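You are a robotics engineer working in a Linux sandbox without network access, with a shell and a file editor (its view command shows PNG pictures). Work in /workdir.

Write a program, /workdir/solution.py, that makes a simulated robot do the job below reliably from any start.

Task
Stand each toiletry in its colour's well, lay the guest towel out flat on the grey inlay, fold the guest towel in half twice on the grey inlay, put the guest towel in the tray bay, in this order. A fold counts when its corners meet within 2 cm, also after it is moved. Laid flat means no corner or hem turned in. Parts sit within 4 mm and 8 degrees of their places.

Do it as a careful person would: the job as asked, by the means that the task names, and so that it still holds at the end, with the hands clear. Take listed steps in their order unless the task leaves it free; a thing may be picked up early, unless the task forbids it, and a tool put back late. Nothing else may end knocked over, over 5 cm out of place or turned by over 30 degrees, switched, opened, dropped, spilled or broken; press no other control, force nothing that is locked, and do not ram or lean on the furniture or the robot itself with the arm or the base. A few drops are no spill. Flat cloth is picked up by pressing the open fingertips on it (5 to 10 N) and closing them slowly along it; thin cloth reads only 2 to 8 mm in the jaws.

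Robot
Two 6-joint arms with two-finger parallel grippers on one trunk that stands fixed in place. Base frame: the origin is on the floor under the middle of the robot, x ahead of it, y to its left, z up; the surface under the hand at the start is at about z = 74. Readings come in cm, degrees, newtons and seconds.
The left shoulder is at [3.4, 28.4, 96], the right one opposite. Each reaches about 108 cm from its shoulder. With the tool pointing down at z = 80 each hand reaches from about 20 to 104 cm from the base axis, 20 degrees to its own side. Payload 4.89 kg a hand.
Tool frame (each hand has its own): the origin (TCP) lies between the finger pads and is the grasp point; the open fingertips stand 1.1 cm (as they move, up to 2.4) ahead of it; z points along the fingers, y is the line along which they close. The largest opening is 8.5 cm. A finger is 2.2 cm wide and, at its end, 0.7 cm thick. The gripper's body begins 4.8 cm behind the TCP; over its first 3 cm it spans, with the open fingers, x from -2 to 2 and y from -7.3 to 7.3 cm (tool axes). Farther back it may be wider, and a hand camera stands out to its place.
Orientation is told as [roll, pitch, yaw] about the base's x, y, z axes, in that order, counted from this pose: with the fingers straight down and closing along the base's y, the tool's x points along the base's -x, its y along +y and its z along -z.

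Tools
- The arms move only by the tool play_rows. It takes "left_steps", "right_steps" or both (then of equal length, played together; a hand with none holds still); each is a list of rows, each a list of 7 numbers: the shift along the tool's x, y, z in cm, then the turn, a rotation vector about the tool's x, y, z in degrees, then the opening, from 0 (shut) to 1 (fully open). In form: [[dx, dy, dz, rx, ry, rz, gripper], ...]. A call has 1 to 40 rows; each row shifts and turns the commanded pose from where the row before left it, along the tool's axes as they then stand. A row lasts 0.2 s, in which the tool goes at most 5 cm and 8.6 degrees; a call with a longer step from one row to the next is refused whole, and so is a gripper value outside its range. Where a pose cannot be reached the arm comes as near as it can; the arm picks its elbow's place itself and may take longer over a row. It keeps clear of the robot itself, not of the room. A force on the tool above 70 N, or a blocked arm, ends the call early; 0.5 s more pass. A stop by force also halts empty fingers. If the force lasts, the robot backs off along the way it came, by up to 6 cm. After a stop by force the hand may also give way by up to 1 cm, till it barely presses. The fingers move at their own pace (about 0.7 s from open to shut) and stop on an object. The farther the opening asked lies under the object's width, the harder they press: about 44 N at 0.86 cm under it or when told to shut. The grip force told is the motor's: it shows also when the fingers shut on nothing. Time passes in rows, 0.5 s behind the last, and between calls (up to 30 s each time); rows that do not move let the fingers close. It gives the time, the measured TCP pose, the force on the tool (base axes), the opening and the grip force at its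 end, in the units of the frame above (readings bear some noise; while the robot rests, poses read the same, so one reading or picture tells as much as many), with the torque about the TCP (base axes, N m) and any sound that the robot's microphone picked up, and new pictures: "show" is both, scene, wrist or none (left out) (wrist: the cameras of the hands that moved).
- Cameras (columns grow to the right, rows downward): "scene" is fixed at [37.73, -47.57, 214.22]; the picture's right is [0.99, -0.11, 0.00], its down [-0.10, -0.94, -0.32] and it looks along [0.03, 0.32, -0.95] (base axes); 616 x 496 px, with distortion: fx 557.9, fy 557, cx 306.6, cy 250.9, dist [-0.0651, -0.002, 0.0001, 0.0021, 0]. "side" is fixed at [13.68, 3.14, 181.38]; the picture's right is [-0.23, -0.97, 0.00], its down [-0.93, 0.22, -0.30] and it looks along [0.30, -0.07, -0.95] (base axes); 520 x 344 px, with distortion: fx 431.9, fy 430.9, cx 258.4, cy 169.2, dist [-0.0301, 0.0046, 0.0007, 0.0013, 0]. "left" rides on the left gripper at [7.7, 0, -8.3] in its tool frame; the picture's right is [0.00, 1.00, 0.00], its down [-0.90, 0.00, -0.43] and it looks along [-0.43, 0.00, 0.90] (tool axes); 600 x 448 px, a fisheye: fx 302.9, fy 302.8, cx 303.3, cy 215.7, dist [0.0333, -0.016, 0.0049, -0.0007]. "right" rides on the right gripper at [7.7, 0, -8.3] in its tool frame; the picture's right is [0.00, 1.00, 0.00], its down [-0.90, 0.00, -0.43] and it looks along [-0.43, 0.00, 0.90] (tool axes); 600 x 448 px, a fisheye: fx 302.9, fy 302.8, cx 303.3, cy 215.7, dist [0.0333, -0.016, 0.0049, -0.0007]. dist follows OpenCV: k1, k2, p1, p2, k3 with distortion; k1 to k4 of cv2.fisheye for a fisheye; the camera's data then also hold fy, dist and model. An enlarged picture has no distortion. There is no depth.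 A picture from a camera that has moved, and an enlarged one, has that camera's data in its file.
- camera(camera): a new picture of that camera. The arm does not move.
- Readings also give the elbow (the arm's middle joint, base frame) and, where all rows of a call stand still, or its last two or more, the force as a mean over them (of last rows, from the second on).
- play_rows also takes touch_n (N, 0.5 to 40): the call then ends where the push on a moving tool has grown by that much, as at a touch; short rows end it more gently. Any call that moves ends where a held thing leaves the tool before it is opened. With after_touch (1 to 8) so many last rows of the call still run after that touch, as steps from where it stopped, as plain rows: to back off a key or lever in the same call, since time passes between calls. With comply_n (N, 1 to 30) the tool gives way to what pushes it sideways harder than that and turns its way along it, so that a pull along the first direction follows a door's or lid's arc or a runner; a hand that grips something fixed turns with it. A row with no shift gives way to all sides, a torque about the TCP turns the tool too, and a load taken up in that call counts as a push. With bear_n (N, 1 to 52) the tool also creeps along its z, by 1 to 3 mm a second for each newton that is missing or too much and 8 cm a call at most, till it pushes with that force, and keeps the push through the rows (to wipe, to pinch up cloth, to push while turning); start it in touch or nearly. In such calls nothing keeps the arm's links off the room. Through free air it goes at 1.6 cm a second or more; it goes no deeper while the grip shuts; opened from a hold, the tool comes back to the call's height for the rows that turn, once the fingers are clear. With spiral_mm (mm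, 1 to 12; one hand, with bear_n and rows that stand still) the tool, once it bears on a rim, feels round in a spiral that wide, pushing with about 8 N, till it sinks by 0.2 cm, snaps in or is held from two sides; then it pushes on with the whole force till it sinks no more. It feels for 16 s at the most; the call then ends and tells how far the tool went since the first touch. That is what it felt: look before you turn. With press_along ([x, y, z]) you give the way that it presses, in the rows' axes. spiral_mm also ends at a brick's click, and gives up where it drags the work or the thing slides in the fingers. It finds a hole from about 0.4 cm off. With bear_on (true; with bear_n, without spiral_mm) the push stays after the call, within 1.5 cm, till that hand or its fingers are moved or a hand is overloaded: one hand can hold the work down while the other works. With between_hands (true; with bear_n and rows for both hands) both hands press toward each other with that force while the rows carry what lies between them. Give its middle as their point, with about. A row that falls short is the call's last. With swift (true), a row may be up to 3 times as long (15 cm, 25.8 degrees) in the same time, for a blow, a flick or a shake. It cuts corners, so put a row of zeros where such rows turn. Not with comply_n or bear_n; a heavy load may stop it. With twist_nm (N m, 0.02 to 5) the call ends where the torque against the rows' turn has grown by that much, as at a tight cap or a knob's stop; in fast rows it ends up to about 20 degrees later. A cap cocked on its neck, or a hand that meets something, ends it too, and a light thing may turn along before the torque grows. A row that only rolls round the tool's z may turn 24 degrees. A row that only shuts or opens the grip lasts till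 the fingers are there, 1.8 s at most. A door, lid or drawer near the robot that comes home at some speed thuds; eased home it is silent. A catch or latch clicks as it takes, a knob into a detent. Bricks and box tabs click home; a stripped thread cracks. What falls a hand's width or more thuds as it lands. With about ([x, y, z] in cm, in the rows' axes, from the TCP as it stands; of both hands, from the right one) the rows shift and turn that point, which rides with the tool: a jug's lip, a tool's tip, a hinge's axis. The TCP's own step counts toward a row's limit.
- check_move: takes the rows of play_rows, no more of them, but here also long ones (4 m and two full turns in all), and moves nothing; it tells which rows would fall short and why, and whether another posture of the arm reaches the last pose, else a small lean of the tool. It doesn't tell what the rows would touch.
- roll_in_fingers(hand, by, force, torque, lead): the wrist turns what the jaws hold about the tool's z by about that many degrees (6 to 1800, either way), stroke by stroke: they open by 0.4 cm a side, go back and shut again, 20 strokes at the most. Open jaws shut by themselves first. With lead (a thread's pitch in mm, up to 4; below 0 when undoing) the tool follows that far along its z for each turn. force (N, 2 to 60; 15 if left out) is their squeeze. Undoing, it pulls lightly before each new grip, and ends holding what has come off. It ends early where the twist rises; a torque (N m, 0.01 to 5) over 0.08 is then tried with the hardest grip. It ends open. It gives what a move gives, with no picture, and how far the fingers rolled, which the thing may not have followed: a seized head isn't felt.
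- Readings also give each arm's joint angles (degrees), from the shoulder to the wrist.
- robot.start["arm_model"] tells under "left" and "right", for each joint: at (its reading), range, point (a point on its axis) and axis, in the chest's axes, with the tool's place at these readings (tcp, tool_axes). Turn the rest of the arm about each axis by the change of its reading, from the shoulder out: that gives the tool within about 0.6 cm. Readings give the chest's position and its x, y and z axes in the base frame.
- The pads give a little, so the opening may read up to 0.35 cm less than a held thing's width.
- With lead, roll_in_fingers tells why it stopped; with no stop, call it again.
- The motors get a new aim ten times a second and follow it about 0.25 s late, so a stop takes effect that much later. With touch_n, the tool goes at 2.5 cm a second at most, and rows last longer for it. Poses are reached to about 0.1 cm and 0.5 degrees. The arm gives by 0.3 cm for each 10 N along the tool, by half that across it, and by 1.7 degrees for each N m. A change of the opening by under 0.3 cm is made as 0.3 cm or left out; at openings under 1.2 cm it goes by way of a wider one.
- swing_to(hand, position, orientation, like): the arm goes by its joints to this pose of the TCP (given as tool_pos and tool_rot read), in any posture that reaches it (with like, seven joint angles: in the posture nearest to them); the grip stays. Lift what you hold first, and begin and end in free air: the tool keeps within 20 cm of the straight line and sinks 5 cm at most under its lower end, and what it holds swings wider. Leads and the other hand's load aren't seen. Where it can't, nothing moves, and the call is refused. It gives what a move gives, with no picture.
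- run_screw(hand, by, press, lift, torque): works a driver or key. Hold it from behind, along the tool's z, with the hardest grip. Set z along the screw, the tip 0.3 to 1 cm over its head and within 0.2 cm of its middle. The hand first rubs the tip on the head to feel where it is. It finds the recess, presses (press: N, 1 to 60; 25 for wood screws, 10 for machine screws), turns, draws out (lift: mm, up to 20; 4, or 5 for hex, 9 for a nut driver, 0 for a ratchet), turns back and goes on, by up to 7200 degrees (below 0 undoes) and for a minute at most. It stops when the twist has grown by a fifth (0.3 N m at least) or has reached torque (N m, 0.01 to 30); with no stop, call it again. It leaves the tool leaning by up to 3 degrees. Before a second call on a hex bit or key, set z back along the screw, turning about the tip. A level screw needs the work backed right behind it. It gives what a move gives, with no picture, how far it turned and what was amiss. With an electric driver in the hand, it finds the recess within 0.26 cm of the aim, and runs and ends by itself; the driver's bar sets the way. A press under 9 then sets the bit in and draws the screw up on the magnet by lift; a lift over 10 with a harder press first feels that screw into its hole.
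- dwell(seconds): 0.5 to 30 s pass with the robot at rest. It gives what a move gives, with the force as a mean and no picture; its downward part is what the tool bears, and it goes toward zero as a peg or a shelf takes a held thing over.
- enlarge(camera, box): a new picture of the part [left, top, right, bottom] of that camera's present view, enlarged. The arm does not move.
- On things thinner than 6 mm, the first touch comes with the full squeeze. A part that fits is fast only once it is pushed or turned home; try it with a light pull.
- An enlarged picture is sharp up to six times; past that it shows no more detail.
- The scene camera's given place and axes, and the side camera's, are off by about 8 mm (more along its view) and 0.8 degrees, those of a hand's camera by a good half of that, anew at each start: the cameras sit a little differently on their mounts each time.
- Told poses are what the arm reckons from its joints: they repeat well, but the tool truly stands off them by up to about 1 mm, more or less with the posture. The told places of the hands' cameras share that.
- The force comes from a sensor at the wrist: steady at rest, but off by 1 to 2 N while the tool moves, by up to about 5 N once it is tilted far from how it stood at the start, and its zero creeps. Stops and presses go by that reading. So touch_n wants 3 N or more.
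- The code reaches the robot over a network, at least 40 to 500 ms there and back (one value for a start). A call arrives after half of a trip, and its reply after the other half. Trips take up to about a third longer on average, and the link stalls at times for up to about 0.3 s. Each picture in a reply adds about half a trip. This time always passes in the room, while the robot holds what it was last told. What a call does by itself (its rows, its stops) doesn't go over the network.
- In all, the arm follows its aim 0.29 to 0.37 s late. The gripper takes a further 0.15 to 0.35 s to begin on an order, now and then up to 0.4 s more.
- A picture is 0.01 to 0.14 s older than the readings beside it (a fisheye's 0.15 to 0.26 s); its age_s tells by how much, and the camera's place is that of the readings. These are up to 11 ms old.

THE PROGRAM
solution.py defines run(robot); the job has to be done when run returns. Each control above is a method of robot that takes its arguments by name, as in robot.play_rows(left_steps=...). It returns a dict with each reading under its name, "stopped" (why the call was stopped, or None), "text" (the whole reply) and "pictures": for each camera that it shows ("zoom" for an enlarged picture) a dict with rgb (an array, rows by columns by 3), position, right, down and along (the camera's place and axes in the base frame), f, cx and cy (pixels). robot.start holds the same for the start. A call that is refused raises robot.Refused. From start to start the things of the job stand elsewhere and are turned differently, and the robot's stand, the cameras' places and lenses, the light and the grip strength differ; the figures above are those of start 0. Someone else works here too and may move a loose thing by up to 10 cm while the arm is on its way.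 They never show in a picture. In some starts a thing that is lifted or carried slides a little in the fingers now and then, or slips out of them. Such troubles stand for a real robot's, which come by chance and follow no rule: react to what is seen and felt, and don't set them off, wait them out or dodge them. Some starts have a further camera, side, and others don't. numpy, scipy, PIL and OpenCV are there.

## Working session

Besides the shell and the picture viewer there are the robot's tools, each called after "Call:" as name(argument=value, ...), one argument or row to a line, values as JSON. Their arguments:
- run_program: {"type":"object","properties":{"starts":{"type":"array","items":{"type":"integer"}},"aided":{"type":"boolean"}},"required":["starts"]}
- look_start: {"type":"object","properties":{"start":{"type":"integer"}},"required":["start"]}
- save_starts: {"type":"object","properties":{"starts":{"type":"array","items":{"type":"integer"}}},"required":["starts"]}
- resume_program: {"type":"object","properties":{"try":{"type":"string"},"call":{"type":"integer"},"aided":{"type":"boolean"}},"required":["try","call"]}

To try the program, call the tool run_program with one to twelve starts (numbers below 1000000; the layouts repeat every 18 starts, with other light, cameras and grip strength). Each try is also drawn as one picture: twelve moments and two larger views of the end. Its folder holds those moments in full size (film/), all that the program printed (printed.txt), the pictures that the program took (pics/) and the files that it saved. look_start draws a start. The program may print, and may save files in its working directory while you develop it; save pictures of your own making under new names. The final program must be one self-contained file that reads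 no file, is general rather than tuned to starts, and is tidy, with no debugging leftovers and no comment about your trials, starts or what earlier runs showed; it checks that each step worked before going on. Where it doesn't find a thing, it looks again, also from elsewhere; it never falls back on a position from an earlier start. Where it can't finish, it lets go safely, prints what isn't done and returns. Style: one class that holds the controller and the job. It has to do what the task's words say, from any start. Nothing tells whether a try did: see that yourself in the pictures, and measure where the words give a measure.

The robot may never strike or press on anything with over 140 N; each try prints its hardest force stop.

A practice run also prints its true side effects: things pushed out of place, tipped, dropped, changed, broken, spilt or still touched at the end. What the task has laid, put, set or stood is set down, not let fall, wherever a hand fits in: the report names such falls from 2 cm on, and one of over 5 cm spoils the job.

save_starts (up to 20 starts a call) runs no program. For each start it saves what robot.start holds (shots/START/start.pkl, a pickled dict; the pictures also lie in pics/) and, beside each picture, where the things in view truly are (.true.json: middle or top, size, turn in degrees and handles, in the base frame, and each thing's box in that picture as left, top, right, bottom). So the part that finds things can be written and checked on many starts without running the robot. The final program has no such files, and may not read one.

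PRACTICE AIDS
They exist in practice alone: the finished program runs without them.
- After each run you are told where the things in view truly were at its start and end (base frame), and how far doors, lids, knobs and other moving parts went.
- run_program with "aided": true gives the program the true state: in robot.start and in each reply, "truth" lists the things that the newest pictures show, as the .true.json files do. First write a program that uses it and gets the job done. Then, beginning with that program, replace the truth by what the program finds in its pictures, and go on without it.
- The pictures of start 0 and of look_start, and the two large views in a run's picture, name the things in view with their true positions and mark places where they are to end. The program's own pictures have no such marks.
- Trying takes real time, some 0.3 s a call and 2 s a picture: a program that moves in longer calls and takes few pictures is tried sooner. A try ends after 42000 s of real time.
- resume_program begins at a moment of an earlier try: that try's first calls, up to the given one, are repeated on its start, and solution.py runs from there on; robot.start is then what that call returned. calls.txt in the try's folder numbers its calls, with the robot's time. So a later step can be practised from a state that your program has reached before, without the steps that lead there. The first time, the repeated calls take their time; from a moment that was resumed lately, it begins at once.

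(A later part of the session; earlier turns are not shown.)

```bash
cd /workdir/dev; cat p3_towel.py | head -420
```

```text
    # ---------------------------------------------------------------- seeing the towel

    def see_towel(self, views, height=0.5):
        """Maps the towel: its pink, joined across the white stripes."""
        rgb, seen = self.top_view(views, height)
        pink = grown(grown((self.likeness(rgb, TOWEL_COLOUR) > 0.5) & seen, -0.25), 0.25)
        self.towel = ndimage.binary_fill_holes(largest_part(grown(grown(pink, 1.5), -1.5)))
        self.stripes = self.towel & ~pink & seen & (rgb.min(axis=-1) > 0.7)
        self.shades = rgb[..., 1] * self.towel

    def outline(self):
        """The towel's outline, anticlockwise, with a point for each cell's length."""
        require(self.towel.sum() * CELL ** 2 > 30, "the towel is not in sight")
        cells = cv2.findContours(np.uint8(self.towel), cv2.RETR_EXTERNAL, cv2.CHAIN_APPROX_NONE)[0][0]
        points = ndimage.gaussian_filter1d(from_cells(cells[:, 0, ::-1]), 1, axis=0, mode="wrap")
        along = np.cumsum(span(points, np.roll(points, 1, axis=0)))
        return np.transpose([np.interp(np.arange(0, along[-1], CELL), along, values, period=along[-1])
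                             for values in points.T])

    def towel_corners(self):
        """The outline's corners. A true corner that lies flat has a flaw below 1."""
        outline, corners = self.outline(), []
        back, ahead = (np.roll(outline, cells, axis=0) - outline for cells in (20, -20))
        angles = (bearing(back.T) - bearing(ahead.T)) % 360
        for index in np.flatnonzero((angles == ndimage.minimum_filter1d(angles, 41, mode="wrap"))
                                    & (angles < 135)):
            peak = outline[index]
            hems = [outline.take(index + way * np.arange(8, 36), axis=0, mode="wrap") for way in (1, -1)]
            right, left = (unit(hem[14:].mean(axis=0) - hem[:14].mean(axis=0)) for hem in hems)
            angle = (bearing(left) - bearing(right)) % 360
            reach = np.linalg.lstsq(np.c_[right, -left], np.mean(hems[1] - hems[0], axis=0), rcond=None)[0]
            tip = hems[0].mean(axis=0) + reach[0] * right
            flaw = max(span(tip, peak) / 0.9, abs(angle - 90) / 18)
            inward = unit(back[index] + ahead[index])
            corners.append(Corner(tip if span(tip, peak) < 2.2 and abs(angle - 90) < 18 else peak, inward, (right, left), flaw,
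                                  self.stripe_lean(peak, inward)))
        require(corners, "the towel shows no corner")
        return corners

    def stripe_lean(self, tip, inward):
        """Near 1 if a stripe runs along the hem on the right of a corner, near -1 if on its left."""
        points = self.map_points[self.stripes & (span(self.map_points, tip) < 6)]
        if len(points) * CELL ** 2 < 2:
            return 0.0
        return np.corrcoef(points @ inward, points @ [inward[1], -inward[0]])[0, 1]

    def inspect_towel(self, lie):
        """Maps the towel from above each of the places where its corners should be."""
        near, far = ({"left": (x, 23, 24, -90, 18), "right": (x, 19 - lie.size[1], 24, 90, 18)}
                     for x in (-14, lie.size[0] - 20))
        views = self.look_from(left=(-9, 33 - lie.size[1] / 2, 24, -90, 18), right=far["right"])
        views += self.look_from(left=far["left"]) + self.look_from(**near)
        self.see_towel(views, 0.5 * lie.layers)

    def outermost(self):
        """The outline's four outermost points, anticlockwise from the near right one."""
        outline, ways = self.outline(), rectangle([0, 0], 1)
        return outline[np.argmax(outline @ ways.T, axis=0)] + 0.16 * ways

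    def squared(self, lie, area, slack=0.0):
        """The four corners, if the towel lies in an area as the rectangle it should be, else None."""
        quad, play = self.outermost(), lie.play + slack
        shape = map_polygon(quad)
        ragged = self.towel & ~grown(shape, play) | grown(shape, -play) & ~self.towel
        misfit = np.abs(span(quad, np.roll(quad, -1, axis=0)) - np.tile(lie.size, 2)).max()
        turned_in = lie is FLAT and sum(corner.flaw < play for corner in self.towel_corners()) < 4
        inside = map_value(grown(area, play - FLAT.play), quad).all()
        return quad if inside and misfit < play and not (ragged.any() or turned_in) else None

    def stripe_end(self, corner, toward):
        """At a corner of a short hem: how far the top layer's stripe ends short of the layers
        under it, and how far it runs inside the corner."""
        along = unit(toward - corner)
        inward = np.array([along[1], -along[0]])
        inward *= np.sign((self.map_points[self.towel].mean(axis=0) - corner) @ inward)
        points = corner + np.mgrid[-2:5:0.1, 0:6:0.1].transpose(1, 2, 0) @ [along, inward]
        shades = sample(self.shades, to_cells(points)[..., ::-1])
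        pink, white = np.percentile(shades[-15:], [50, 92])
        require(white > 1.08 * pink, "a corner of the towel does not show its stripe")
        stripe = np.clip(1.6 * (shades - pink) / (white - pink) - 0.3, 0, 1)
        columns = np.arange(stripe.shape[1])
        stripe *= np.abs(columns - ndimage.uniform_filter1d(stripe[-20:-10].mean(axis=0), 12).argmax()) < 11
        change = np.abs(stripe[3:-15] - stripe[:-18]).sum(axis=1)
        end = np.flatnonzero((change == ndimage.maximum_filter1d(change, 7)) & (change > 3)).max(initial=0)
        edge = np.argmax(map_value(self.towel, points)[:, :35].any(axis=1))
        return 0.1 * np.array([end + 1.5 - edge,
                               np.average(columns, weights=stripe[end + 4:end + 10].sum(axis=0) + 1e-6)])

    def stripe_margins(self, hem):
        return np.array([self.stripe_end(*hem)[1], self.stripe_end(*hem[::-1])[1]])

    # ---------------------------------------------------------------- handling cloth

    def fingertips(self, hand):
        place, axes = self.pose(hand)
        return place + tip_ahead(0) * axes[:, 2]

    def spacing(self):
        return span(*map(self.fingertips, HANDS))

    def fingertips_at(self, hand, point, axes):
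        """The pose with the shut fingers' tips at a point, turned as far as the arm's reach needs."""
        arm = self.arm(hand, point, axes)
        axes = axes @ turn(UP, arm.roll - np.clip(arm.roll, -168, 168))
        for angle in range(0, 45, 2):
            leaning = turn(turn(UP, arm.heading)[:, 1], -angle) @ axes
            place = point - tip_ahead(0) * leaning[:, 2]
            if self.arm(hand, place, leaning).stretch < 80:
                break
        return place, leaning

    def pinch(self, grasps, opening=HEM_OPENING, layers=1):
        """Presses the fingertips on the cloth and shuts them, the inner finger keeping its place."""
        self.opening.update(dict.fromkeys(grasps, opening))
        widths = np.linspace(opening, 0.5 * max(layers - 2, 0), 11)
        goals, rows = {}, {}
        for hand, (spot, axes, inward, self.slant[hand]) in grasps.items():
            closing = axes[:, 1] * np.sign(axes[:2, 1] @ inward) / 2
            height = max(LAYER * layers - opening * closing[2], (opening + 1.4) * closing[2]) + 1.0
            between = raised(spot - opening * closing[:2], map_value(self.ground(), spot) + height)
            goals[hand] = self.fingertips_at(hand, between, axes)
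            stride = (widths[0] - widths[1]) * closing * [1, 1, -1] @ goals[hand][1]
            rows[hand] = ([[0] * 6 + [opening]] * 8
                          + [[*stride, 0, 0, 0, width] for width in widths[1:]] + [[0] * 7] * 4)
        self.travel(goals)
        self.opening.update(dict.fromkeys(grasps, 0))
        self.play(rows, bear_n=PINCH_FORCE)
        self.check_hold(grasps, layers)

    def holds_cloth(self, hand, layers=1):
        return self.opening[hand] == 0 and self.width(hand) > np.interp(layers, [1, 2, 4], [0.14, 0.46, 0.72])

    def check_hold(self, hands=HANDS, layers=1):
        for hand in hands:
            require(self.holds_cloth(hand, layers), f"the {hand} hand has no good hold of the towel")

    def can_pinch(self, grasp):
        """Whether both fingers find level ground, within reach and clear of the wells and walls."""
        soles = placed([*grasp.spot, bearing(grasp.inward)],
                       rectangle([-HEM_OPENING / 2, 0], [HEM_OPENING / 2 + 1.4, 1.4]))
        x, y = soles.T
        return (FRONT_EDGE - 2 < x.min() and x.max() < 32 and self.tray[1] < y.min() and y.max() < 33
                and np.ptp(self.ground()[map_polygon(soles)]) < 0.3)

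    @staticmethod
    def cloth_grasp(spot, inward, along, lean):
        """A grasp that shuts inward, the outer finger lower. The cloth is to be pulled along."""
        across = np.cross(raised(inward, 0), UP)
        yaw = bearing(across if across[:2] @ along > 0 else -across)
        return Grasp(spot, turn(across, lean) @ attitude(yaw), inward, wrap(yaw - bearing(along)))

    def corner_grasp(self, corner, toward=None):
        """Takes a flat corner across its long hem, any other across its tip. None if there is no room."""
        if toward is None:
            toward = corner.tip + corner.hems[int(corner.short_hem_right > 0)]
        along, inward = sorted(corner.hems, key=lambda hem: hem @ (corner.tip - toward))
        lean = self.chance.uniform(7, 12)
        grasps = [self.cloth_grasp(corner.tip + inset * along + HEM_DEPTH * inward, inward, along, lean)
                  for inset in (1.5, 2.2, 3.0) if corner.flaw < CLEAN]
        grasps.append(self.cloth_grasp(corner.tip + TIP_DEPTH * corner.inward, corner.inward, along, lean))
        return next(filter(self.can_pinch, grasps), None)

    def release(self, hands, opening=4.0, onward=(0, 0)):
        """Lets go of cloth, stroking it onward as the fingers rise."""
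        self.grip(hands, opening, rows=3)
        way = [{hand: self.fingertips_at(hand, self.fingertips(hand) + raised(by, lift), self.pose(hand)[1])
                for hand in hands} for by, lift in ((0.4 * np.array(onward), 1.5), (onward, 7))]
        if not self.attempt(self.move, *way, speed=7):
            self.shift(hands, [-2, 0, 6], speed=7)

    def abreast(self, x, z, spacing):
        """Poses of both hands, side by side over what the board leaves free of the inlay."""
        room = self.map_points[self.board][:, 1].min(initial=INLAY_HALF[1])
        middle = max((room - INLAY_HALF[1]) / 2, -1.8)
        return {hand: self.fingertips_at(hand, np.array([x, middle + side * spacing / 2, z]),
                                         attitude(self.slant[hand] - 90 * side))
                for hand, side in SIDE.items()}

    def tension(self):
        self.rest()
        way = unit(self.pose("left")[0] - self.pose("right")[0])
        return (self.force("right") - self.force("left")) @ way / 2

    def stretch(self, z):
        """Holds the towel up and parts the hands till it is taut. Returns their spacing."""
        spacing = np.clip(self.spacing() - 3, 20, 38)
        self.move(self.abreast(-8, z, spacing), smooth=5)
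        slack, pull = self.tension(), 0
        while spacing < TOWEL_LONG and pull < 2:
            spacing += 1.5 if pull < 0.6 else 0.6
            self.move(self.abreast(-8, z, spacing), speed=5, smooth=1)
            pull = self.tension() - slack
        self.check_hold()
        return spacing - np.interp(pull, [3, 8], [0, 0.7])

    def drag_over_edge(self, z, spacing, end):
        """Hangs the towel in front of the table and draws it up over the edge, which trails it flat."""
        way = [(FRONT_EDGE - 5, z), (FRONT_EDGE - 5, z - 18), (0, 6), (end, 1.0)]
        poses = [self.abreast(*point, spacing) for point in way]
        self.move(*poses[:2], smooth=5)
        self.move(*poses[2:], speed=15, smooth=3)
        self.check_hold()

    def trail_out(self, hand):
        """Hangs the towel from one hand and trails it sideways over the inlay."""
        def at(y, z, yaw, pitch):
            return {hand: ([-6, y * SIDE[hand], z],
                           attitude(yaw * SIDE[hand], pitch) @ turn(UP, -self.slant[hand]))}

        self.move({hand: self.fingertips_at(hand, self.fingertips(hand) + 9 * UP, self.pose(hand)[1])},
                  at(-7, 56, -60, -25), speed=20, smooth=6)
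        self.move(at(9, 46, -75, -10), at(26, 31, -90, 0), speed=15, smooth=6)
        self.check_hold([hand])

    def hand_over(self, hand):
        """Leaves the towel to the other hand."""
        self.grip([hand], 4.0)
        self.shift([hand], 5 * UP)
        self.stand_aside(hand)

    def put_towel_down(self):
        """Ends a step that went wrong with the towel on the inlay and both hands free."""
        aloft = [hand for hand in HANDS if self.holds_cloth(hand) and self.fingertips(hand)[2] > 4]
        for hand in aloft[:1]:
            self.hand_over(OTHER[hand])
            self.trail_out(hand)
            self.move({hand: ([6, 18 * SIDE[hand], 5], self.pose(hand)[1])}, speed=12)
        for hand in HANDS:
            if self.opening[hand] == 0:
                self.release([hand])

    # ---------------------------------------------------------------- spreading the towel

    def first_corner(self, corners):
        """The corner most likely to be a true and free one, else any place to take the towel by."""
        middle = self.map_points[self.towel].mean(axis=0)
        corners = sorted(corners, key=lambda c: c.flaw - span(c.tip, middle + [1.5, 0])
                         - 3 * abs(c.short_hem_right) - self.variety * self.chance.random())
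        for spot in sorted(self.map_points[grown(self.towel, -2)][::40], key=np.linalg.norm):
            corners.append(Corner(spot, CIRCLE[0], CIRCLE[[-3, 3]], np.inf, 0))
        corner = next(filter(self.corner_grasp, corners), None)
        require(corner, "the towel is out of reach")
        return corner

    def take_corner(self, hand, station, near, reach, toward=None):
        """Looks from a station for the corner nearest to a place, and pinches it up."""
        for _ in range(3):
            self.see_towel(self.look_from(**{hand: station}))
            corner = min(self.towel_corners(), key=lambda corner: span(corner.tip, near))
            grasp = self.corner_grasp(corner, toward)
            require(grasp and span(corner.tip, near) < reach, "the towel shows no corner to take")
            if self.attempt(self.pinch, {hand: grasp}):
                return corner
            self.release([hand])
        raise RuntimeError("the towel's corner cannot be pinched up")

    def unfold(self, corners):
        """From any heap to a hold on both corners of a long hem, by way of the diagonal."""
        corner = self.first_corner(corners)
        self.variety += 2
        hand = "left" if corner.tip[1] > -20 else "right"
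        self.stand_aside(OTHER[hand])
        self.pinch({hand: self.corner_grasp(corner)})
        for _ in range(4):
            side = SIDE[hand]
            self.trail_out(hand)
            end = self.take_corner(OTHER[hand], (-6, -side, 20, 90 * side, 5), (-6, -40 * side), 56)
            spacing = self.stretch(30)
            if spacing > TOWEL_LONG - 1:
                break
            self.hand_over(hand)
            hand, corner = OTHER[hand], end
        else:
            raise RuntimeError("the towel's opposite corners were not found")

        self.drag_over_edge(30, spacing, 12)
        hand = "left" if corner.short_hem_right + end.short_hem_right / 2 > -0.1 else "right"
        side = SIDE[hand]
        self.release([hand])
        self.take_corner(hand, (-3, 10 * side, 20, 0, 10), (-13, 11 * side), 9,
                         toward=self.fingertips(OTHER[hand])[:2])

    def long_hem(self, corners):
        """Grasps for both hands at the two corners of a long hem, the nearer hem first, or None."""
        flat = [corner for corner in corners if corner.flaw < 2 * CLEAN]
        pairs = [(left, right) for left, right in product(flat, flat)
                 if left.tip[1] - right.tip[1] > 30 and 39 < span(left.tip, right.tip) < TOWEL_LONG + 1.5
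                 and left.short_hem_right * right.short_hem_right < -0.3]
        for left, right in sorted(pairs, key=lambda pair: pair[0].tip[0] + pair[1].tip[0]):
            grasps = {"left": self.corner_grasp(left, right.tip), "right": self.corner_grasp(right, left.tip)}
            if all(grasps.values()):
                return grasps
        return None

    def lay_out(self, corners):
        """Takes the towel by the corners of a long hem and lays it on the inlay."""
        grasps = self.long_hem(corners)
        if grasps and self.relays < 4:
            self.pinch(grasps)
            self.relays += 1
        else:
            self.relays = 0
            self.unfold(corners)
        self.drag_over_edge(35, self.stretch(35), 10)
        self.release(HANDS, 2.8, (4, 0))

    def spread_towel(self):
        """Lays the towel out till it is seen flat on the inlay. Returns its corners."""
        self.relays = self.variety = 0
        for lays in range(12):
            self.inspect_towel(FLAT)
            quad = self.squared(FLAT, self.inlay, np.clip(0.15 * (lays - 2), 0, 0.6))
            if quad is not None:
                return quad
            if not self.attempt(self.lay_out, self.towel_corners()):
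                self.free_hands()
        raise RuntimeError("the towel does not come to lie flat")

    # ---------------------------------------------------------------- folding and stowing

    @staticmethod
    def edge(start, end):
        """The frame of an edge: its start and its heading."""
        return np.array([*start, bearing(end - start)])

    @staticmethod
    def edge_grasps(edge, inset, length, depth, lean):
        """Both hands' grasps at an edge, the left one near its start. Depth and lean count leftward."""
        tilt = turn(UP, edge[2]) @ turn([1, 0, 0], lean)
        return {hand: Grasp(placed(edge, [along, depth]), tilt @ FINGERS_DOWN, depth * tilt[:2, 1], 0)
                for hand, along in zip(HANDS, (inset, inset + length))}

    def measure_towel(self, lie, slack=0.0):
        self.inspect_towel(lie)
        quad = self.squared(lie, self.inlay, slack)
        require(quad is not None, "the towel does not lie square on the inlay")
        return quad

    def take_edge(self, fold, quad):
        """Pinches up the edge that is to be folded over. Returns where the corners lay last."""
        for more_lean in (0, 4, 7):
            start, end = quad[fold.edge]
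            grasps = self.edge_grasps(self.edge(start, end), fold.inset, span(start, end) - 2 * fold.inset,
                                      fold.depth, fold.lean + np.sign(fold.lean) * more_lean)
            if self.attempt(self.pinch, grasps, fold.opening, fold.lie.layers):
                return quad
            self.release(HANDS, fold.opening)
            quad = self.measure_towel(fold.lie, 0.6)
        raise RuntimeError("the towel's edge cannot be pinched up")

    def fold_over(self, fold, quad, shift):
        """Lays the held edge on the opposite one, shifted along it. The hem falls open beyond the
        fingers, less far where they hold little of it."""
        source, target = self.edge(*quad[fold.edge]), self.edge(*quad[fold.onto])
        target[:2] = placed(target, [shift, 0])
        onward = unit(target[:2] - source[:2])
        way, low = span(source[:2], target[:2]) - 2 * abs(fold.depth), LAYER + fold.lie.layers
        farther = {hand: np.interp(self.width(hand), [0.3, 0.42], [0.9, 0]) * onward for hand in HANDS}
        waypoints = []
        for share, height in ((0.1, 0.1 * way + 0.8), (0.45, 0.42 * way + 1), (0.6, 0.42 * way + 1),
                              (0.97, low + 2.5), (1, low)):
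            grasps = self.edge_grasps(source + share * (target - source), fold.inset, self.spacing(),
                                      fold.depth - share * (fold.depth + fold.overhang),
                                      fold.lean + share * (fold.end_lean - fold.lean))
            waypoints.append({
                hand: self.fingertips_at(hand, raised(grasp.spot + share * farther[hand], height), grasp.axes)
                for hand, grasp in grasps.items()})
        self.move(*waypoints, speed=12, smooth=3)
        self.check_hold()
        self.release(HANDS, 2.5, 4 * onward)

    def fold_once(self, flat, limit):
        """Folds the right half over the left, set off by what the second fold will take up."""
        right, left = (self.stripe_margins(flat[hem]).mean() for hem in (FIRST_FOLD.edge, FIRST_FOLD.onto))
        flat = self.take_edge(FIRST_FOLD, flat)
        self.fold_over(FIRST_FOLD, flat, -1.05)
        half = self.measure_towel(HALVED)
        overshoots = right - self.stripe_margins(flat[FIRST_FOLD.onto])
        require(np.abs(overshoots).max() < limit - 0.65 and abs(half - flat)[NEAR_LEFT, 0] < limit,
                "the corners do not meet after the first fold")
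        return Half(half, flat[NEAR_LEFT], left, overshoots)

    def fold_again(self, half, limit):
        """Folds the far half over the near one. Returns the outline's corners, and how far the
        two inner layers reach beyond the top layer's short hem."""
        quad = self.take_edge(SECOND_FOLD, half.quad)
        near, far = self.stripe_margins(quad[FIRST_FOLD.onto]) + half.overshoots / 2
        self.fold_over(SECOND_FOLD, quad, near - far + 0.2)
        quad = self.measure_towel(QUARTERED)
        lag, margin = self.stripe_end(*quad[FIRST_FOLD.onto])
        top = quad[NEAR_LEFT] + [lag - 0.2, half.margin - margin]
        lowest = half.lowest_corner + [0.45, -0.1]
        inner = np.array([lowest[1], top[1]]) + half.overshoots
        corners = np.array([lowest, top, *([quad[NEAR_LEFT, 0], y] for y in inner)])
        require(span(corners[:, None], corners).max() < limit, "the corners do not meet after the second fold")
        return quad, inner - top[1]

    def crease_grasp(self, frame, lean):
        ahead, left = turn(UP, frame[2])[:2, :2].T
        return self.cloth_grasp(frame[:2], -ahead, left, lean)

    def take_crease(self, quad):
        """Pinches up the middle of the folded towel's crease. Returns that place and its heading."""
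        for more_lean in (0, 4, -4):
            frame = self.edge(quad[[FAR_LEFT, FAR_RIGHT]].mean(axis=0), quad[FAR_RIGHT]) + [0, 0, 90]
            frame[:2] = placed(frame, [-CREASE_DEPTH, 0])
            self.stand_aside("left")
            grasp = self.crease_grasp(frame, CREASE_LEAN + more_lean)
            if self.attempt(self.pinch, {"right": grasp}, CREASE_OPENING, QUARTERED.layers):
                return frame
            self.release(["right"], CREASE_OPENING)
            quad = self.measure_towel(QUARTERED, 0.6)
        raise RuntimeError("the towel's crease cannot be pinched up")

    def look_at_tray(self):
        """Finds the tray anew, and returns the views that this took."""
        views = []
        for station in (OVER_WELLS, (-1, -38, 30, 90, 15)):
            views += self.look_from(right=station)
```

```bash
cd /workdir/dev; sed -n '420,$p' p3_towel.py; cat w_dev.py w_h.py; cat off.py tv.py
```

```text
            views += self.look_from(right=station)
            if self.find_tray(views[-1]):
                return views
        raise RuntimeError("the tray is not in sight")

    def stow(self, quad):
        """Tows the folded towel by its crease, round a bend and over the tray's rim into the bay."""
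        def stage(place, heading, height, lean):
            grasp = self.crease_grasp(np.array([*place, heading]), lean)
            return {"right": self.fingertips_at("right", raised(place, height), grasp.axes)}

        self.look_at_tray()
        start = self.take_crease(quad)
        bend = [stage(placed(start, 11 * (way[::-1] - [0, 1])), start[2] - bearing(way), 4,
                      max(CREASE_LEAN - bearing(way), TOW_LEAN)) for way in CIRCLE[1:8]]
        crossing = [stage(placed(self.tray, [0, BAY_Y + y]), self.tray[2] - 90, height, lean)
                    for y, height, lean in ((18, 6, TOW_LEAN), (11, 6, TOW_LEAN), (5, 4.5, TOW_LEAN),
                                            (-2, 3.2, TOW_LEAN), (-4.6, 2.6, 5))]
        self.move(*bend, crossing[0], speed=10, smooth=3)
        self.check_hold(["right"], layers=3)
        self.move(*crossing[1:], speed=7, smooth=3)
        self.release(["right"])

    def gap_in_bay(self, overhangs):
        """How far the stowed towel's corners lie apart: towing draws the top layer back."""
        x, y = placed(self.tray, [0, BAY_Y])
        views = [self.look_from(right=(x + ahead, y + left, 24, 90, 18))[0]
                 for ahead, left in ((-8, -3), (9, -3), (10, 12))]
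        self.see_towel(views, TRAY_FLOOR + 2)
        quad = self.squared(STOWED, map_polygon(placed(self.tray, rectangle([0, BAY_Y], BAY_HALF - 0.6))))
        require(quad is not None, "the towel does not lie square in the bay")
        lag = self.stripe_end(quad[FAR_LEFT], quad[FAR_RIGHT])[0]
        return np.hypot(lag, np.abs(overhangs - 0.4).max())

    # ---------------------------------------------------------------- the job

    def see_to_towel(self, limit):
        """One go at the towel, which ends early where corners lie farther apart than the limit."""
        self.corner_gap = np.inf
        half = self.fold_once(self.spread_towel(), limit)
        quad, overhangs = self.fold_again(half, limit + 0.1)
        self.stow(quad)
        self.corner_gap = self.gap_in_bay(overhangs)
        require(self.corner_gap < limit, "the corners have parted on the way to the bay")

    def work(self):
        """Does the job. Returns what is left undone."""
        if not any(self.attempt(self.calibrate, height) for height in (30, 36, 25)):
            return ["everything, as the inlay was not found"]
        self.stand_toiletries()
        if self.tray is not None and self.bottles.keys() <= self.seated:
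            for allowance in (-0.3, -0.3, -0.25, -0.2, -0.15, -0.1, 0, 0.2, 2):
                if self.attempt(self.see_to_towel, CORNER_LIMIT + allowance):
                    break
                self.free_hands()
            self.stand_toiletries()
        for hand in HANDS:
            self.attempt(self.stand_aside, hand, always=True)
        undone = [f"the {name} toiletry in its well" for name in TOILETRIES if name not in self.seated]
        return undone + ["the towel, folded twice, in the bay"] * bool(self.corner_gap > CORNER_LIMIT)


def run(robot):
    undone = Housekeeper(robot).work()
    print("Not done: " + "; ".join(undone) if undone else "The job is done.")


import pickle, time, traceback, builtins, base64
np.set_printoptions(precision=2, suppress=True, linewidth=250)
def print(*a):
    with open('log.txt', 'a') as f: builtins.print(*a, file=f)
def f1(x, n=1): return ','.join(('%.*f' % (n, v)) for v in np.ravel(x))
NAMES={'green':'lip balm pot','yellow':'sun lotion flask','purple':'bath salts jar','pink':'hand cream flask','blue':'mouthwash flask','orange':'bath oil flask'}
MAXLAYS = 5
class Dev(Housekeeper):
    n = 0; T = {}; calls = 0; t0 = time.time(); fails = 0
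    def where(self):
        return '>'.join([f.name for f in traceback.extract_stack()[:-2] if hasattr(Housekeeper, f.name) and f.name not in ('attempt', 'move', 'play') and f.lineno < Dev.where.__code__.co_firstlineno][-3:])
    def look(self, hand):
        r = self.robot.camera(camera=hand); p = r['pictures'][hand]; self.calls += 1
        for t in r.get('truth') or []: self.T[t['name']] = t
        self.n += 1
        pickle.dump(dict(hand=hand, pic={k: x for k, x in p.items() if k != 'rgb'}, png=cv2.imencode('.png', p['rgb'])[1], reading={k: x for k, x in self.reading.items() if k != 'pictures'}, origin=self.origin, mount=self.mount_error, grey=self.grey, truth=r.get('truth'), arm=self.robot.start['arm_model'], where=self.where(),
                         state=dict(tray=self.tray, seated=self.seated), board=np.packbits(self.board)), open('v%03d.pkl' % self.n, 'wb'))
        tw = [t for t in r.get('truth') or [] if t['name'] == 'guest towel']
        print('  #%d V%d' % (self.calls, self.n), hand, self.where())
        if tw and len(self.seated) == 6: self.true_towel(tw[0])
        return self.view_of(hand, p)
    def true_towel(self, t, tag=''):
        C = np.array(t['own_corners']) - self.origin; s = 'TRUE %s %s top %.1f open %s' % (tag, ' | '.join(f1(c) for c in C), t['top_z'] - 74, t['lies_open'])
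        if s != getattr(self, 'lasts', ''): print(s, {k: x for k, x in t.items() if k not in ('name', 'centre', 'top_z', 'own_corners', 'lies_open', 'corners', 'box')} or '')
        self.lasts = s; return C
    def scene(self, tag=''):
        r = self.robot.camera(camera='scene'); self.calls += 1; self.n += 1
        cv2.imwrite('s%03d.png' % self.n, r['pictures']['scene']['rgb'][..., ::-1]); print('  #%d S%d' % (self.calls, self.n), tag)
        tw = [t for t in r.get('truth') or [] if t['name'] == 'guest towel']
        if tw: return self.true_towel(tw[0], tag)
    def play(self, rows, **o):
        s = super().play(rows, **o); self.calls += (len(next(iter(rows.values()))) + 39) // 40
        print('  #%d t%.0f' % (self.calls, self.reading['t']), self.where(), *['%s %s/%s F%s w%.2f/%.0f' % (h[0].upper(), f1(self.pose(h)[0]), f1(self.coordinates(h, *self.pose(h))[3:], 0), f1(self.force(h), 0), self.width(h), self.reading[h + '_finger_force']) for h in rows], (s or '')[:90], *[l for l in self.reading['text'].splitlines() if 'sound' in l or 'spiral' in l or 'felt' in l or 'heard' in l or 'short' in l or 'reach' in l])
        return s
    def err(self, b):
        t = self.T.get(NAMES[b.name])
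        return '' if not t else 'err %s tilt %s/%.0f' % (f1(b.foot + b.axis * TOILETRIES[b.name].height / 2 + self.origin - t['centre'], 2), t.get('tilt'), np.degrees(np.arccos(min(b.axis[2], 1))))
    def survey(self):
        super().survey()
        print('SURVEY tray', self.tray, sorted(self.seated), *['%s %s' % (n, self.err(b)) for n, b in self.bottles.items() if n not in self.seated], 'real %.0f' % (time.time() - self.t0))
    def take(self, plan, *a):
        print('TAKE', plan.hand, plan.bottle, '->', plan.goal.foot, plan.goal.axis, 'cost %.1f' % plan.cost, plan.slack)
        super().take(plan, *a); print('TOOK', self.err(self.carried(plan.hand)))
    def glimpse(self, hand):
        g = super().glimpse(hand); print('GLIMPSE', g - self.held[hand].foot, self.err(self.carried(hand))); return g
    def let_go(self, hand):
        b = self.carried(hand); print('LETGO', b.name, b.foot, 'well', b.foot - self.well(b.name)); super().let_go(hand)
    def towel_corners(self):
        c = super().towel_corners(); print('SEEN area %.0f' % (self.towel.sum() * CELL ** 2), ' | '.join('%s %.0f f%.1f s%.1f' % (f1(k.tip), bearing(k.inward), k.flaw, k.short_hem_right) for k in c)); return c
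    def squared(self, *a):
        q = super().squared(*a); O = self.outline(); W = rectangle([0, 0], 1)
        tips = O[np.argmax(O @ W.T, axis=0)] + .16 * W; shape = map_polygon(tips)
        print('SQUARED', q is not None, 'sides', f1(span(tips, np.roll(tips, -1, axis=0))), 'out %.1f in %.1f' % (distance_from(shape)[self.towel].max(), distance_from(~shape)[~self.towel].max())); return q
    def release(self, *a):
        if len(self.seated) == 6: print('TIPS', *[f1(self.fingertips(k)) for k in HANDS])
        super().release(*a)
    lays = 0
    def lay_out(self, c):
        self.lays += 1; assert self.lays <= MAXLAYS; super().lay_out(c)
    def tension(self):
        t = super().tension(); print('TENSION %.1f at %.1f' % (t, span(self.pose('left')[0], self.pose('right')[0]))); return t
    def attempt(self, step, *a, **o):
        ok = super().attempt(step, *a, **o)
        if not ok: self.fails += 1; print('FAILED', step.__name__)
        return ok
def run(robot):
    h = Dev(robot); ok = None
    if STATE and robot.start['t'] > 1:
        if 'left_tool_pos' not in robot.start: raise SystemExit('resume at a move')
        import zlib
        _, call, d = min(((abs(t - robot.start['t']) + 5 * span(robot.start[{'L': 'left', 'R': 'right'}[k] + '_tool_pos'] - d['origin'], p), c, d) for d in pickle.loads(zlib.decompress(base64.b64decode(STATE))) for c, t, k, p in d['moves']), key=lambda x: x[0])
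        robot.start['arm_model'] = d['arm']; d['call'] = call; h.source = d['run']; print('RESUMED', d['run'], call, _)
        h.origin, h.mount_error, h.grey, h.tray = d['origin'], d['mount'], d['grey'], d['state']['tray']
        if 'board' in d: h.board = np.unpackbits(d['board'])[:h.board.size].reshape(MAP_SHAPE) > 0
        h.seated = set(TOILETRIES); h.bottles = {n: Bottle(n, h.well(n), UP) for n in h.seated}; h.calls = d['call']
        h.opening = {k: 0 if h.reading[k + '_finger_force'] > 5 else min(h.width(k), OPEN) for k in HANDS}
    try: ok = main(h)
    except Exception: print(traceback.format_exc()); builtins.print(traceback.format_exc()[-200:])
    builtins.print(ok, 'fails', h.fails, 'real %.0f' % (time.time() - h.t0))
import json, sys
MAXLAYS = 999
LIMIT = 7500
LEANS = (4, 8, 12)
def true(h, tag):
    C = h.scene(tag)
    if C is None and h.T: C = np.array(h.T['guest towel']['own_corners']) - h.origin
    h.D['n_' + tag] = h.n
    if C is not None: h.D[tag] = C.round(2).tolist()
    return C
def L(x): return np.round(x, 2).tolist()
require0 = require
def require(c, text):
    if text and text.startswith('the corners'):
        fr = sys._getframe(1); v = fr.f_locals; h = v['self']; D = h.D; name = fr.f_code.co_name
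        if name == 'fold_once': true(h, 'one'); D.update(misses=L(v['overshoots']), quad1=L(v['half']), ok1=bool(c))
        elif name == 'fold_again': true(h, 'two'); D.update(est2=L(v['corners']), quad2=L(v['quad']), lag2=L(v['lag']), ok2=bool(c))
        else: true(h, 'bay'); D.update(gap=L(h.corner_gap), over=L(v['overhangs']), quad3=L(h.outermost() - h.tray[:2]), ok3=bool(c))
    require0(c, text)
def fold_once(h, flat, limit):
    D = h.D; D['t1'] = h.reading['t']; D['lays'] = h.lays - D['lays0']; C = true(h, 'flat'); D['quad0'] = L(flat)
    if C is not None: D['order'] = [int(np.argmin(span(C[:, :2], flat[i]))) for i in (NEAR_LEFT, NEAR_RIGHT, FAR_RIGHT, FAR_LEFT)]
    return Housekeeper.fold_once(h, flat, limit)
def fold_over(h, fold, *a):
    h.tag = str(fold.lie.layers); h.D['w' + h.tag] = [h.width(k) for k in HANDS]; Housekeeper.fold_over(h, fold, *a)
def take_crease(h, q):
    r = Housekeeper.take_crease(h, q); h.tag = '3'; h.D['w3'] = h.width('right'); true(h, 'pinch3'); return r
def release(h, *a):
    if getattr(h, 'tag', None):
        k, h.tag = h.tag, None; h.D['tips' + k] = [L(h.fingertips(j)) for j in HANDS]; h.D['wend' + k] = [h.width(j) for j in HANDS]
    Housekeeper.release(h, *a)
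def lay_out(h, c):
    h.lays += 1; assert not h.extra or time.time() - h.t0 < LIMIT + 900; Housekeeper.lay_out(h, c)
def see_to_towel(h, limit):
    global FIRST_FOLD
    FIRST_FOLD = FIRST_FOLD._replace(lean=int(h.rng.choice(LEANS)))
    h.D = dict(t0=h.reading['t'], lays0=h.lays, limit=limit, lean=FIRST_FOLD.lean); h.tag = None
    try: Housekeeper.see_to_towel(h, limit)
    finally: print('DATA', json.dumps(h.D))
for m in (fold_once, fold_over, take_crease, release, lay_out, see_to_towel): setattr(Dev, m.__name__, m)
def main(h):
    h.rng = np.random.default_rng(int(abs(sum(h.robot.start['left_tool_pos'])) * 100)); h.extra = False
    h.seated = set(); h.bottles = {}; h.opening = dict.fromkeys(HANDS, OPEN); undone = h.work(); print('WORK', undone, h.reading['t']); h.extra = True
    while time.time() - h.t0 < LIMIT:
        h.attempt(h.see_to_towel, 2.6); h.free_hands()
    return undone
import glob, pickle, os, sys, time
sys.path.insert(0,'/workdir/dev')
from mont import mont
exec(''.join(open(f).read() for f in sorted(glob.glob('/workdir/dev/p[0-9]_*.py'))))
np.set_printoptions(precision=2, suppress=True, linewidth=200)
NAMES={'green':'lip balm pot','yellow':'sun lotion flask','purple':'bath salts jar','pink':'hand cream flask','blue':'mouthwash flask','orange':'bath oil flask'}
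def load(run, ids, h=None):
    vs=[]
    for i in ids:
        d=pickle.load(open(f'{run}/v{i:03d}.pkl','rb'))
        if 'rgb' not in d['pic']: d['pic']['rgb']=cv2.imdecode(d['png'],1)
        if h is None: h=Housekeeper(SimpleNamespace(start=dict(d['reading'],arm_model=d['arm']))); h.T={}
        h.reading=d['reading']; h.origin=d['origin']; h.mount_error=d['mount']; h.grey=d['grey']
        for k,x in d.get('state',{}).items(): setattr(h,k,x)
        for t in d['truth'] or []: h.T[t['name']]=t
        v=h.view_of(d['hand'],d['pic']); v.truth=d['truth']; vs.append(v)
    return h,vs
def bgr(rgb,g=170): return np.ascontiguousarray(np.clip(rgb*g,0,255).astype(np.uint8)[...,::-1])
def runs(n): return sorted(glob.glob(f'/workdir/runs/{n:03d}_*'),key=lambda s:int(s.split('start')[-1].split('_')[0]))
"""top views: tv.py cols scale RUN:ids[:h] ..."""
from off import *
def tv(run,ids,height=.5,box=(-27,27,-32,32),draw=True):
    h,vs=load(run,ids); h.see_towel(vs,height); rgb,seen=h.top_view(vs,height); im=bgr(rgb*seen[...,None])
    a,b=np.int32(to_cells([[box[0],box[2]],[box[1],box[3]]])); im=cv2.resize(im[a[0]:b[0],a[1]:b[1]],None,fx=2,fy=2)
    px=lambda p:tuple(np.int32((to_cells(p)-a)*2+1)[::-1].tolist())
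    if draw:
      try:
        for c in h.towel_corners(): cv2.line(im,px(c.tip),px(c.tip+2.5*c.inward),(0,160,0) if c.flaw<1 else (255,0,0),2)
        for p in h.outline()[::3]: cv2.circle(im,px(p),0,(0,0,0))
      except RuntimeError: pass
    t=[t for t in vs[-1].truth or [] if t['name']=='guest towel']
    if t:
        for c in t[0]['own_corners']: cv2.circle(im,px(c-h.origin),4,(0,0,0),1)
    return im
if __name__=='__main__':
    ims=[];lab=[]
    for a in sys.argv[3:]:
        p=a.split(':'); ims.append(tv(glob.glob('/workdir/runs/'+p[0].replace('_','_start')+('' if '_' in p[0] else '_*'))[0],[int(i) for i in p[1].split(',')],*map(float,p[2:3]),*([tuple(map(float,p[3].split(',')))] if len(p)>3 else []))); lab.append(':'.join(p[:2]))
    mont(ims,int(sys.argv[1]),'/workdir/view/a.jpg',float(sys.argv[2]),lab)
```

```bash
cd /workdir/dev; cat p1_find.py
```

```text
    # ---------------------------------------------------------------- finding things

    def find_board(self, views):
        rgb, seen = self.top_view(views, BOARD_TOP)
        dark = (seen & (rgb.max(axis=-1) < 0.62) & (tint(rgb)[1] < 0.2) & ~grown(self.towel, 1)
                & (self.map_points[..., 0] > FRONT_EDGE) & (np.abs(self.map_points[..., 1] - 30) < 22))
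        points = self.map_points[largest_part(grown(grown(dark, -0.9), 0.9))].astype(np.float32)
        if len(points) * CELL ** 2 > 120:
            self.board = map_polygon(cv2.boxPoints(cv2.minAreaRect(points)))

    def well(self, name):
        """The middle of a well's floor."""
        return raised(placed(self.tray, [WELL_X[name], WELL_Y]), TRAY_FLOOR)

    def find_tray(self, view):
        """Finds the tray by its row of colour tags, then finely by the rims of tags and wells."""
        pixels = self.project(view, raised(self.map_points, TRAY_TOP))
        spots = {}
        for name in TOILETRIES:
            colour = sample(view.colours[name], pixels)
            spots[name] = cv2.blur(colour, (11, 9)) - cv2.blur(colour, (21, 21))
        middles = np.mgrid[-14:14:0.4, -52:-26:0.4].reshape(2, -1).T
        yaws = np.arange(-40, 41, 2)
        match = np.array([np.mean([
            map_value(spots[name], middles + placed([0, 0, yaw], [WELL_X[name], TAG_Y]))
            for name in TOILETRIES], axis=0) for yaw in yaws])
        if match.max() < 0.15:
            return False
        row, column = np.unravel_index(match.argmax(), match.shape)
        coarse = np.array([*middles[column], yaws[row]])

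        rims, normals = [], []
        for name, kind in TOILETRIES.items():
            if name not in self.seated:
                rims += list([WELL_X[name], WELL_Y] + (kind.radius + WELL_PLAY) * CIRCLE)
                normals += list(CIRCLE)
            for normal, along in product(CIRCLE[::6], (-0.6, 0, 0.6)):
                rims.append([WELL_X[name], TAG_Y] + (normal + along * normal[::-1]) * TAG_HALF)
                normals.append(normal)
        sides = rims + np.multiply.outer([-0.1, 0.1], normals)
        image = np.log(cv2.GaussianBlur(view.rgb, (0, 0), 0.8))

        def dullness(tray):
            inner, outer = sample(image, self.project(view, raised(placed(tray, sides), TRAY_TOP)))
            return -np.tanh(2 * span(inner, outer)).mean()

        nudges = product(np.arange(-0.4, 0.41, 0.2), np.arange(-0.4, 0.41, 0.2), (-1.2, 0, 1.2))
        start = min((coarse + nudge for nudge in nudges), key=dullness)
        self.tray = descend(dullness, start, [0.1, 0.1, 0.5])
        return True

    @staticmethod
    def bottle_rings(bottle):
        """The two end circles of a bottle's body, label, shoulder and cap."""
        kind = TOILETRIES[bottle.name]
        shoulder = kind.height - CAP_HEIGHT
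        levels = np.array([0, *(shoulder - LABEL_BELOW_SHOULDER), shoulder, kind.height])
        across = unit(np.cross(bottle.axis, [0.48, 0.6, 0.64]))
        circle = kind.radius * CIRCLE @ [across, np.cross(bottle.axis, across)]
        return (bottle.foot + np.c_[levels[:-1], levels[1:]][..., None, None] * bottle.axis
                + np.array([1, 1, 1, CAP_SHARE])[:, None, None, None] * circle)

    @staticmethod
    def middle(bottle):
        return bottle.foot + bottle.axis * (TOILETRIES[bottle.name].height - CAP_HEIGHT) / 2

    def patches(self, views, name, point):
        """What the views show around a point: a bottle's colour, white, and other bottles."""
        kind, found = TOILETRIES[name], []
        for view in views:
            pixel, distance = self.project(view, point), span(view.place, point)
            if sample(view.free, pixel[None])[0] < 0.5:
                continue
            scale = 12 * view.picture["f"] / distance / PATCH
            corner = pixel - scale * PATCH / 2
            pixels = corner + scale * np.indices((PATCH, PATCH)).T
            rgb, colour = sample(view.rgb, pixels), sample(view.colours[name], pixels)
            hue, strength = tint(rgb)
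            glare = ((np.abs(wrap(hue - kind.colour.hue)) < 30) & (rgb.max(axis=-1) > 1)
                     | (sample(view.picture["rgb"], pixels).max(axis=-1) > 248))
            doubt = np.maximum(sample(sum(view.colours.values()), pixels), 0.75 * glare)
            weight = sample(view.free, pixels) * scale * (1 - 0.8 * np.clip(doubt - colour, 0, 1))
            white = np.clip(2.2 - 10 * strength, 0, 1) * np.clip(1.4 * rgb[..., 1] - 0.7, 0, 1)
            found.append(SimpleNamespace(
                view=view, corner=corner, scale=scale, colour=colour, white=white, weight=weight,
                gains=[weight * (2 * colour - 0.8), weight * (0.5 * white - 0.3 - 0.3 * colour)]))
        return found

    def sketch(self, patch, rings):
        """A bottle as a patch would show it: body, label, shoulder and cap as 1 to 4."""
        outlines = (self.project(patch.view, rings).reshape(4, -1, 2) - patch.corner) / patch.scale
        outlines += 0.5 * unit(outlines.mean(axis=1, keepdims=True) - outlines)
        canvas = np.zeros((PATCH, PATCH), np.uint8)
        for part in np.argsort(-span(rings.mean(axis=(1, 2)), patch.view.place)):
            hull = cv2.convexHull(np.rint(16 * outlines[part]).astype(np.int32))
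            cv2.fillConvexPoly(canvas, hull, int(1 + part), shift=4)
        return canvas

    def gain(self, patches, bottle):
        rings = self.bottle_rings(bottle)
        total = 0.0
        for patch in patches:
            canvas = self.sketch(patch, rings)
            total += np.where(canvas & 1, *patch.gains)[canvas > 0].sum()
        return total

    def agreement(self, patches, bottle):
        """From 0 to 1, how far a bottle's colour and its white cap are just where they should be."""
        both, either, white, cap = 0.0, 1e-6, 1e-6, 1e-6
        for patch in patches:
            canvas = self.sketch(patch, self.bottle_rings(bottle))
            near = cv2.dilate(canvas, np.ones((25, 25))) > 0
            both += (patch.weight * patch.colour * (canvas & 1)).sum()
            either += (patch.weight * np.maximum(patch.colour, canvas & 1))[near].sum()
            white += (patch.weight * patch.white)[canvas == 4].sum()
            cap += patch.weight[canvas == 4].sum()
        return both / either * min(0.5 + 2 * white / cap, 1)

    def nudged(self, bottle, shifts, pivots, amounts):
        """A bottle shifted along some directions and turned about others, by 0.3 rad for 1."""
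        middle = self.middle(bottle)
        turning = 0.3 * np.dot(amounts[len(shifts):], np.reshape(pivots, (-1, 3)))
        foot, axis = Rotation.from_rotvec(turning).apply([bottle.foot - middle, bottle.axis])
        return Bottle(bottle.name, middle + np.dot(amounts[:len(shifts)], shifts) + foot, axis)

    def fit_bottle(self, patches, bottle, shifts, pivots=()):
        """Shifts and turns a bottle's model till its colours match best."""
        amounts = np.zeros(len(shifts) + len(pivots))
        for size in (0.6, -0.2):
            amounts = descend(lambda x: -self.gain(patches, self.nudged(bottle, shifts, pivots, x)),
                              amounts, [size] * len(amounts))
        return self.nudged(bottle, shifts, pivots, amounts)

    @staticmethod
    def bottle_contours(bottle, eye):
        """The lines that a bottle shows to an eye, each as a row of points."""
        kind, ramp = TOILETRIES[bottle.name], np.linspace(-1, 1, 12)
        shoulder, cap = kind.height - CAP_HEIGHT, CAP_SHARE * kind.radius
        sideways = np.cross(bottle.axis, eye - bottle.foot)
        limb = np.arccos(kind.radius / max(span(sideways, 0), 1.2 * kind.radius))
        far_end = shoulder if (eye - bottle.foot) @ bottle.axis > 0 else 0
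        lines = [(level, kind.radius, limb * ramp)
                 for level in (0, *(shoulder - LABEL_BELOW_SHOULDER))]
        lines.append((far_end, kind.radius, np.pi + (np.pi - limb) * ramp))
        for side in (1, -1):
            lines += [(shoulder * (part + 0.23 * ramp), kind.radius, side * limb)
                      for part in (0.25, 0.75)]
            lines.append((kind.height, cap, side * np.pi / 2 * (1 + ramp)))
        level, radius, angle = np.array([np.broadcast_arrays(*line) for line in lines]).swapaxes(0, 1)
        frame = [np.cross(unit(sideways), bottle.axis), unit(sideways), bottle.axis]
        return bottle.foot + np.stack([radius * np.cos(angle), radius * np.sin(angle), level], -1) @ frame

    def sharpness(self, view, bottle, reach=1.5):
        """From 0 to 1, how clearly a view shows edges along a bottle's contours."""
        pixels = self.project(view, self.bottle_contours(bottle, view.place))
        normals = unit(np.gradient(pixels, axis=1))[..., ::-1] * [1, -1]
        inner, outer = np.log(0.05 + sample(view.rgb, pixels + np.multiply.outer([-reach, reach], normals)))
        free = sample(view.free, pixels)
        return (np.tanh(3 * span(inner, outer)) * free + 0.45 * (1 - free)).mean()

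    def trace_bottle(self, view, bottle, shifts, pivots=()):
        """Shifts and turns a bottle's model till its contours lie on a close view's edges."""
        def dullness(amounts, reach=1.5):
            return -self.sharpness(view, self.nudged(bottle, shifts, pivots, amounts), reach)

        count = len(shifts) + len(pivots)
        guesses = sorted(product((-0.5, -0.25, 0, 0.25, 0.5), repeat=count), key=lambda x: dullness(x, 3))
        fits = [descend(dullness, np.array(guess), [0.15] * count) for guess in [[0] * count] + guesses[:3]]
        return self.nudged(bottle, shifts, pivots, min(fits, key=dullness))

    def settle(self, patches, bottle):
        """Refits a bottle on the ground where it is, or above that if several views show it so."""
        upright = bottle.axis[2] > 0.95
        level = map_value(self.ground(), self.middle(bottle))
        level += 0 if upright else TOILETRIES[bottle.name].radius
        resting = self.fit_bottle(patches, bottle._replace(foot=raised(bottle.foot, level)),
                                  np.eye(3)[:2], [] if upright else [UP])
        if len(patches) < 2:
            return resting
        free = self.fit_bottle(patches, resting, np.eye(3),
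                               [] if upright else [UP, np.cross(UP, bottle.axis)])
        propped = (0.25 < self.middle(free)[2] - self.middle(resting)[2] < 5
                   and self.agreement(patches, free) > self.agreement(patches, resting) + 0.08)
        return free if propped else resting

    def search_pose(self, patches, name, point):
        """The best match among the ways that a bottle can stand or lie near a point."""
        point = raised(point, map_value(self.ground(), point))
        spots = point + raised([(0, 0), *(1.3 * CIRCLE[::4])], 0)
        standing = [Bottle(name, spot, UP) for spot in spots]
        lying = [Bottle(name, spot + TOILETRIES[name].radius * UP - 1.8 * axis, axis)
                 for axis in raised(CIRCLE[::2], 0) for spot in spots]
        for guesses in (standing, lying):
            guesses.sort(key=lambda guess: -self.gain(patches, guess))
        turned = next(guess for guess in lying if guess.axis @ lying[0].axis < -0.7)
        fits = [self.fit_bottle(patches, guess, np.eye(3)[:2], pivots)
                for guess, pivots in ((standing[0], []), (lying[0], [UP]), (turned, [UP]))]
        return max(fits, key=lambda fit: self.gain(patches, fit))

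    def find_bottle(self, name, views):
        """The best match for a toiletry among the blobs of its colour, or None."""
        kind, seeds = TOILETRIES[name], []
        tag = placed(self.tray, [WELL_X[name], TAG_Y])
        for view in views:
            mask = cv2.morphologyEx(np.uint8(view.colours[name] > 0.5), cv2.MORPH_OPEN, np.ones((2, 2)))
            mask = cv2.morphologyEx(mask, cv2.MORPH_CLOSE, np.ones((5, 5)))
            _, labels, stats, pixels = cv2.connectedComponentsWithStats(mask)
            for label, point in enumerate(self.locate(view, pixels[1:], 2.5), 1):
                area = stats[label, 4] * (span(view.place, point) / view.picture["f"]) ** 2
                if (0.8 < area < 40 and FRONT_EDGE - 4 < point[0] < 42 and span(point[:2], tag) > 1.6
                        and RIGHT_WALL < point[1] < LEFT_WALL and unit(view.place - point)[2] > 0.55):
                    vivid = np.percentile(tint(view.rgb[labels == label])[1], 80) - 0.8 * kind.colour.on_wood
                    seeds.append((min(area, 5) * vivid / span(view.place, point), point))
        tried, best, best_agreement = [], None, 0.38
        for _, point in sorted(seeds, key=lambda seed: -seed[0]):
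            if len(tried) > 5 or best_agreement > 0.62 or any(span(point, p) < 2.5 for p in tried):
                continue
            tried.append(point)
            steep = [view for view in views if unit(view.place - point)[2] > 0.55]
            for _ in range(2):
                patches = self.patches(steep, name, point)
                bottle = self.search_pose(patches, name, point)
                point = bottle.foot + 2 * bottle.axis
            if self.agreement(patches, bottle) > 0.25:
                bottle = self.settle(patches, bottle)
            if self.agreement(patches, bottle) > best_agreement:
                best, best_agreement = bottle, self.agreement(patches, bottle)
        return best

    def unknown_things(self, views):
        """Where on the map the colours show of toiletries that were not made out."""
        marks = np.zeros(MAP_SHAPE, bool)
        for name, view in product(TOILETRIES.keys() - self.bottles.keys(), views[:5]):
            marks |= sample(view.colours[name], self.project(view, raised(self.map_points, 2))) > 0.5
        return grown(grown(marks & ~grown(self.towel, 2), -0.3), 1) & self.inlay

    def ground(self):
        """The height of the table, the board and the tray on the map."""
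        heights = np.float32(self.board * BOARD_TOP)
        if self.tray is not None:
            for y, half, height in ((0, TRAY_HALF, TRAY_TOP), (BAY_Y, BAY_HALF, TRAY_FLOOR)):
                heights[map_polygon(placed(self.tray, rectangle([0, y], half)))] = height
        return heights
```

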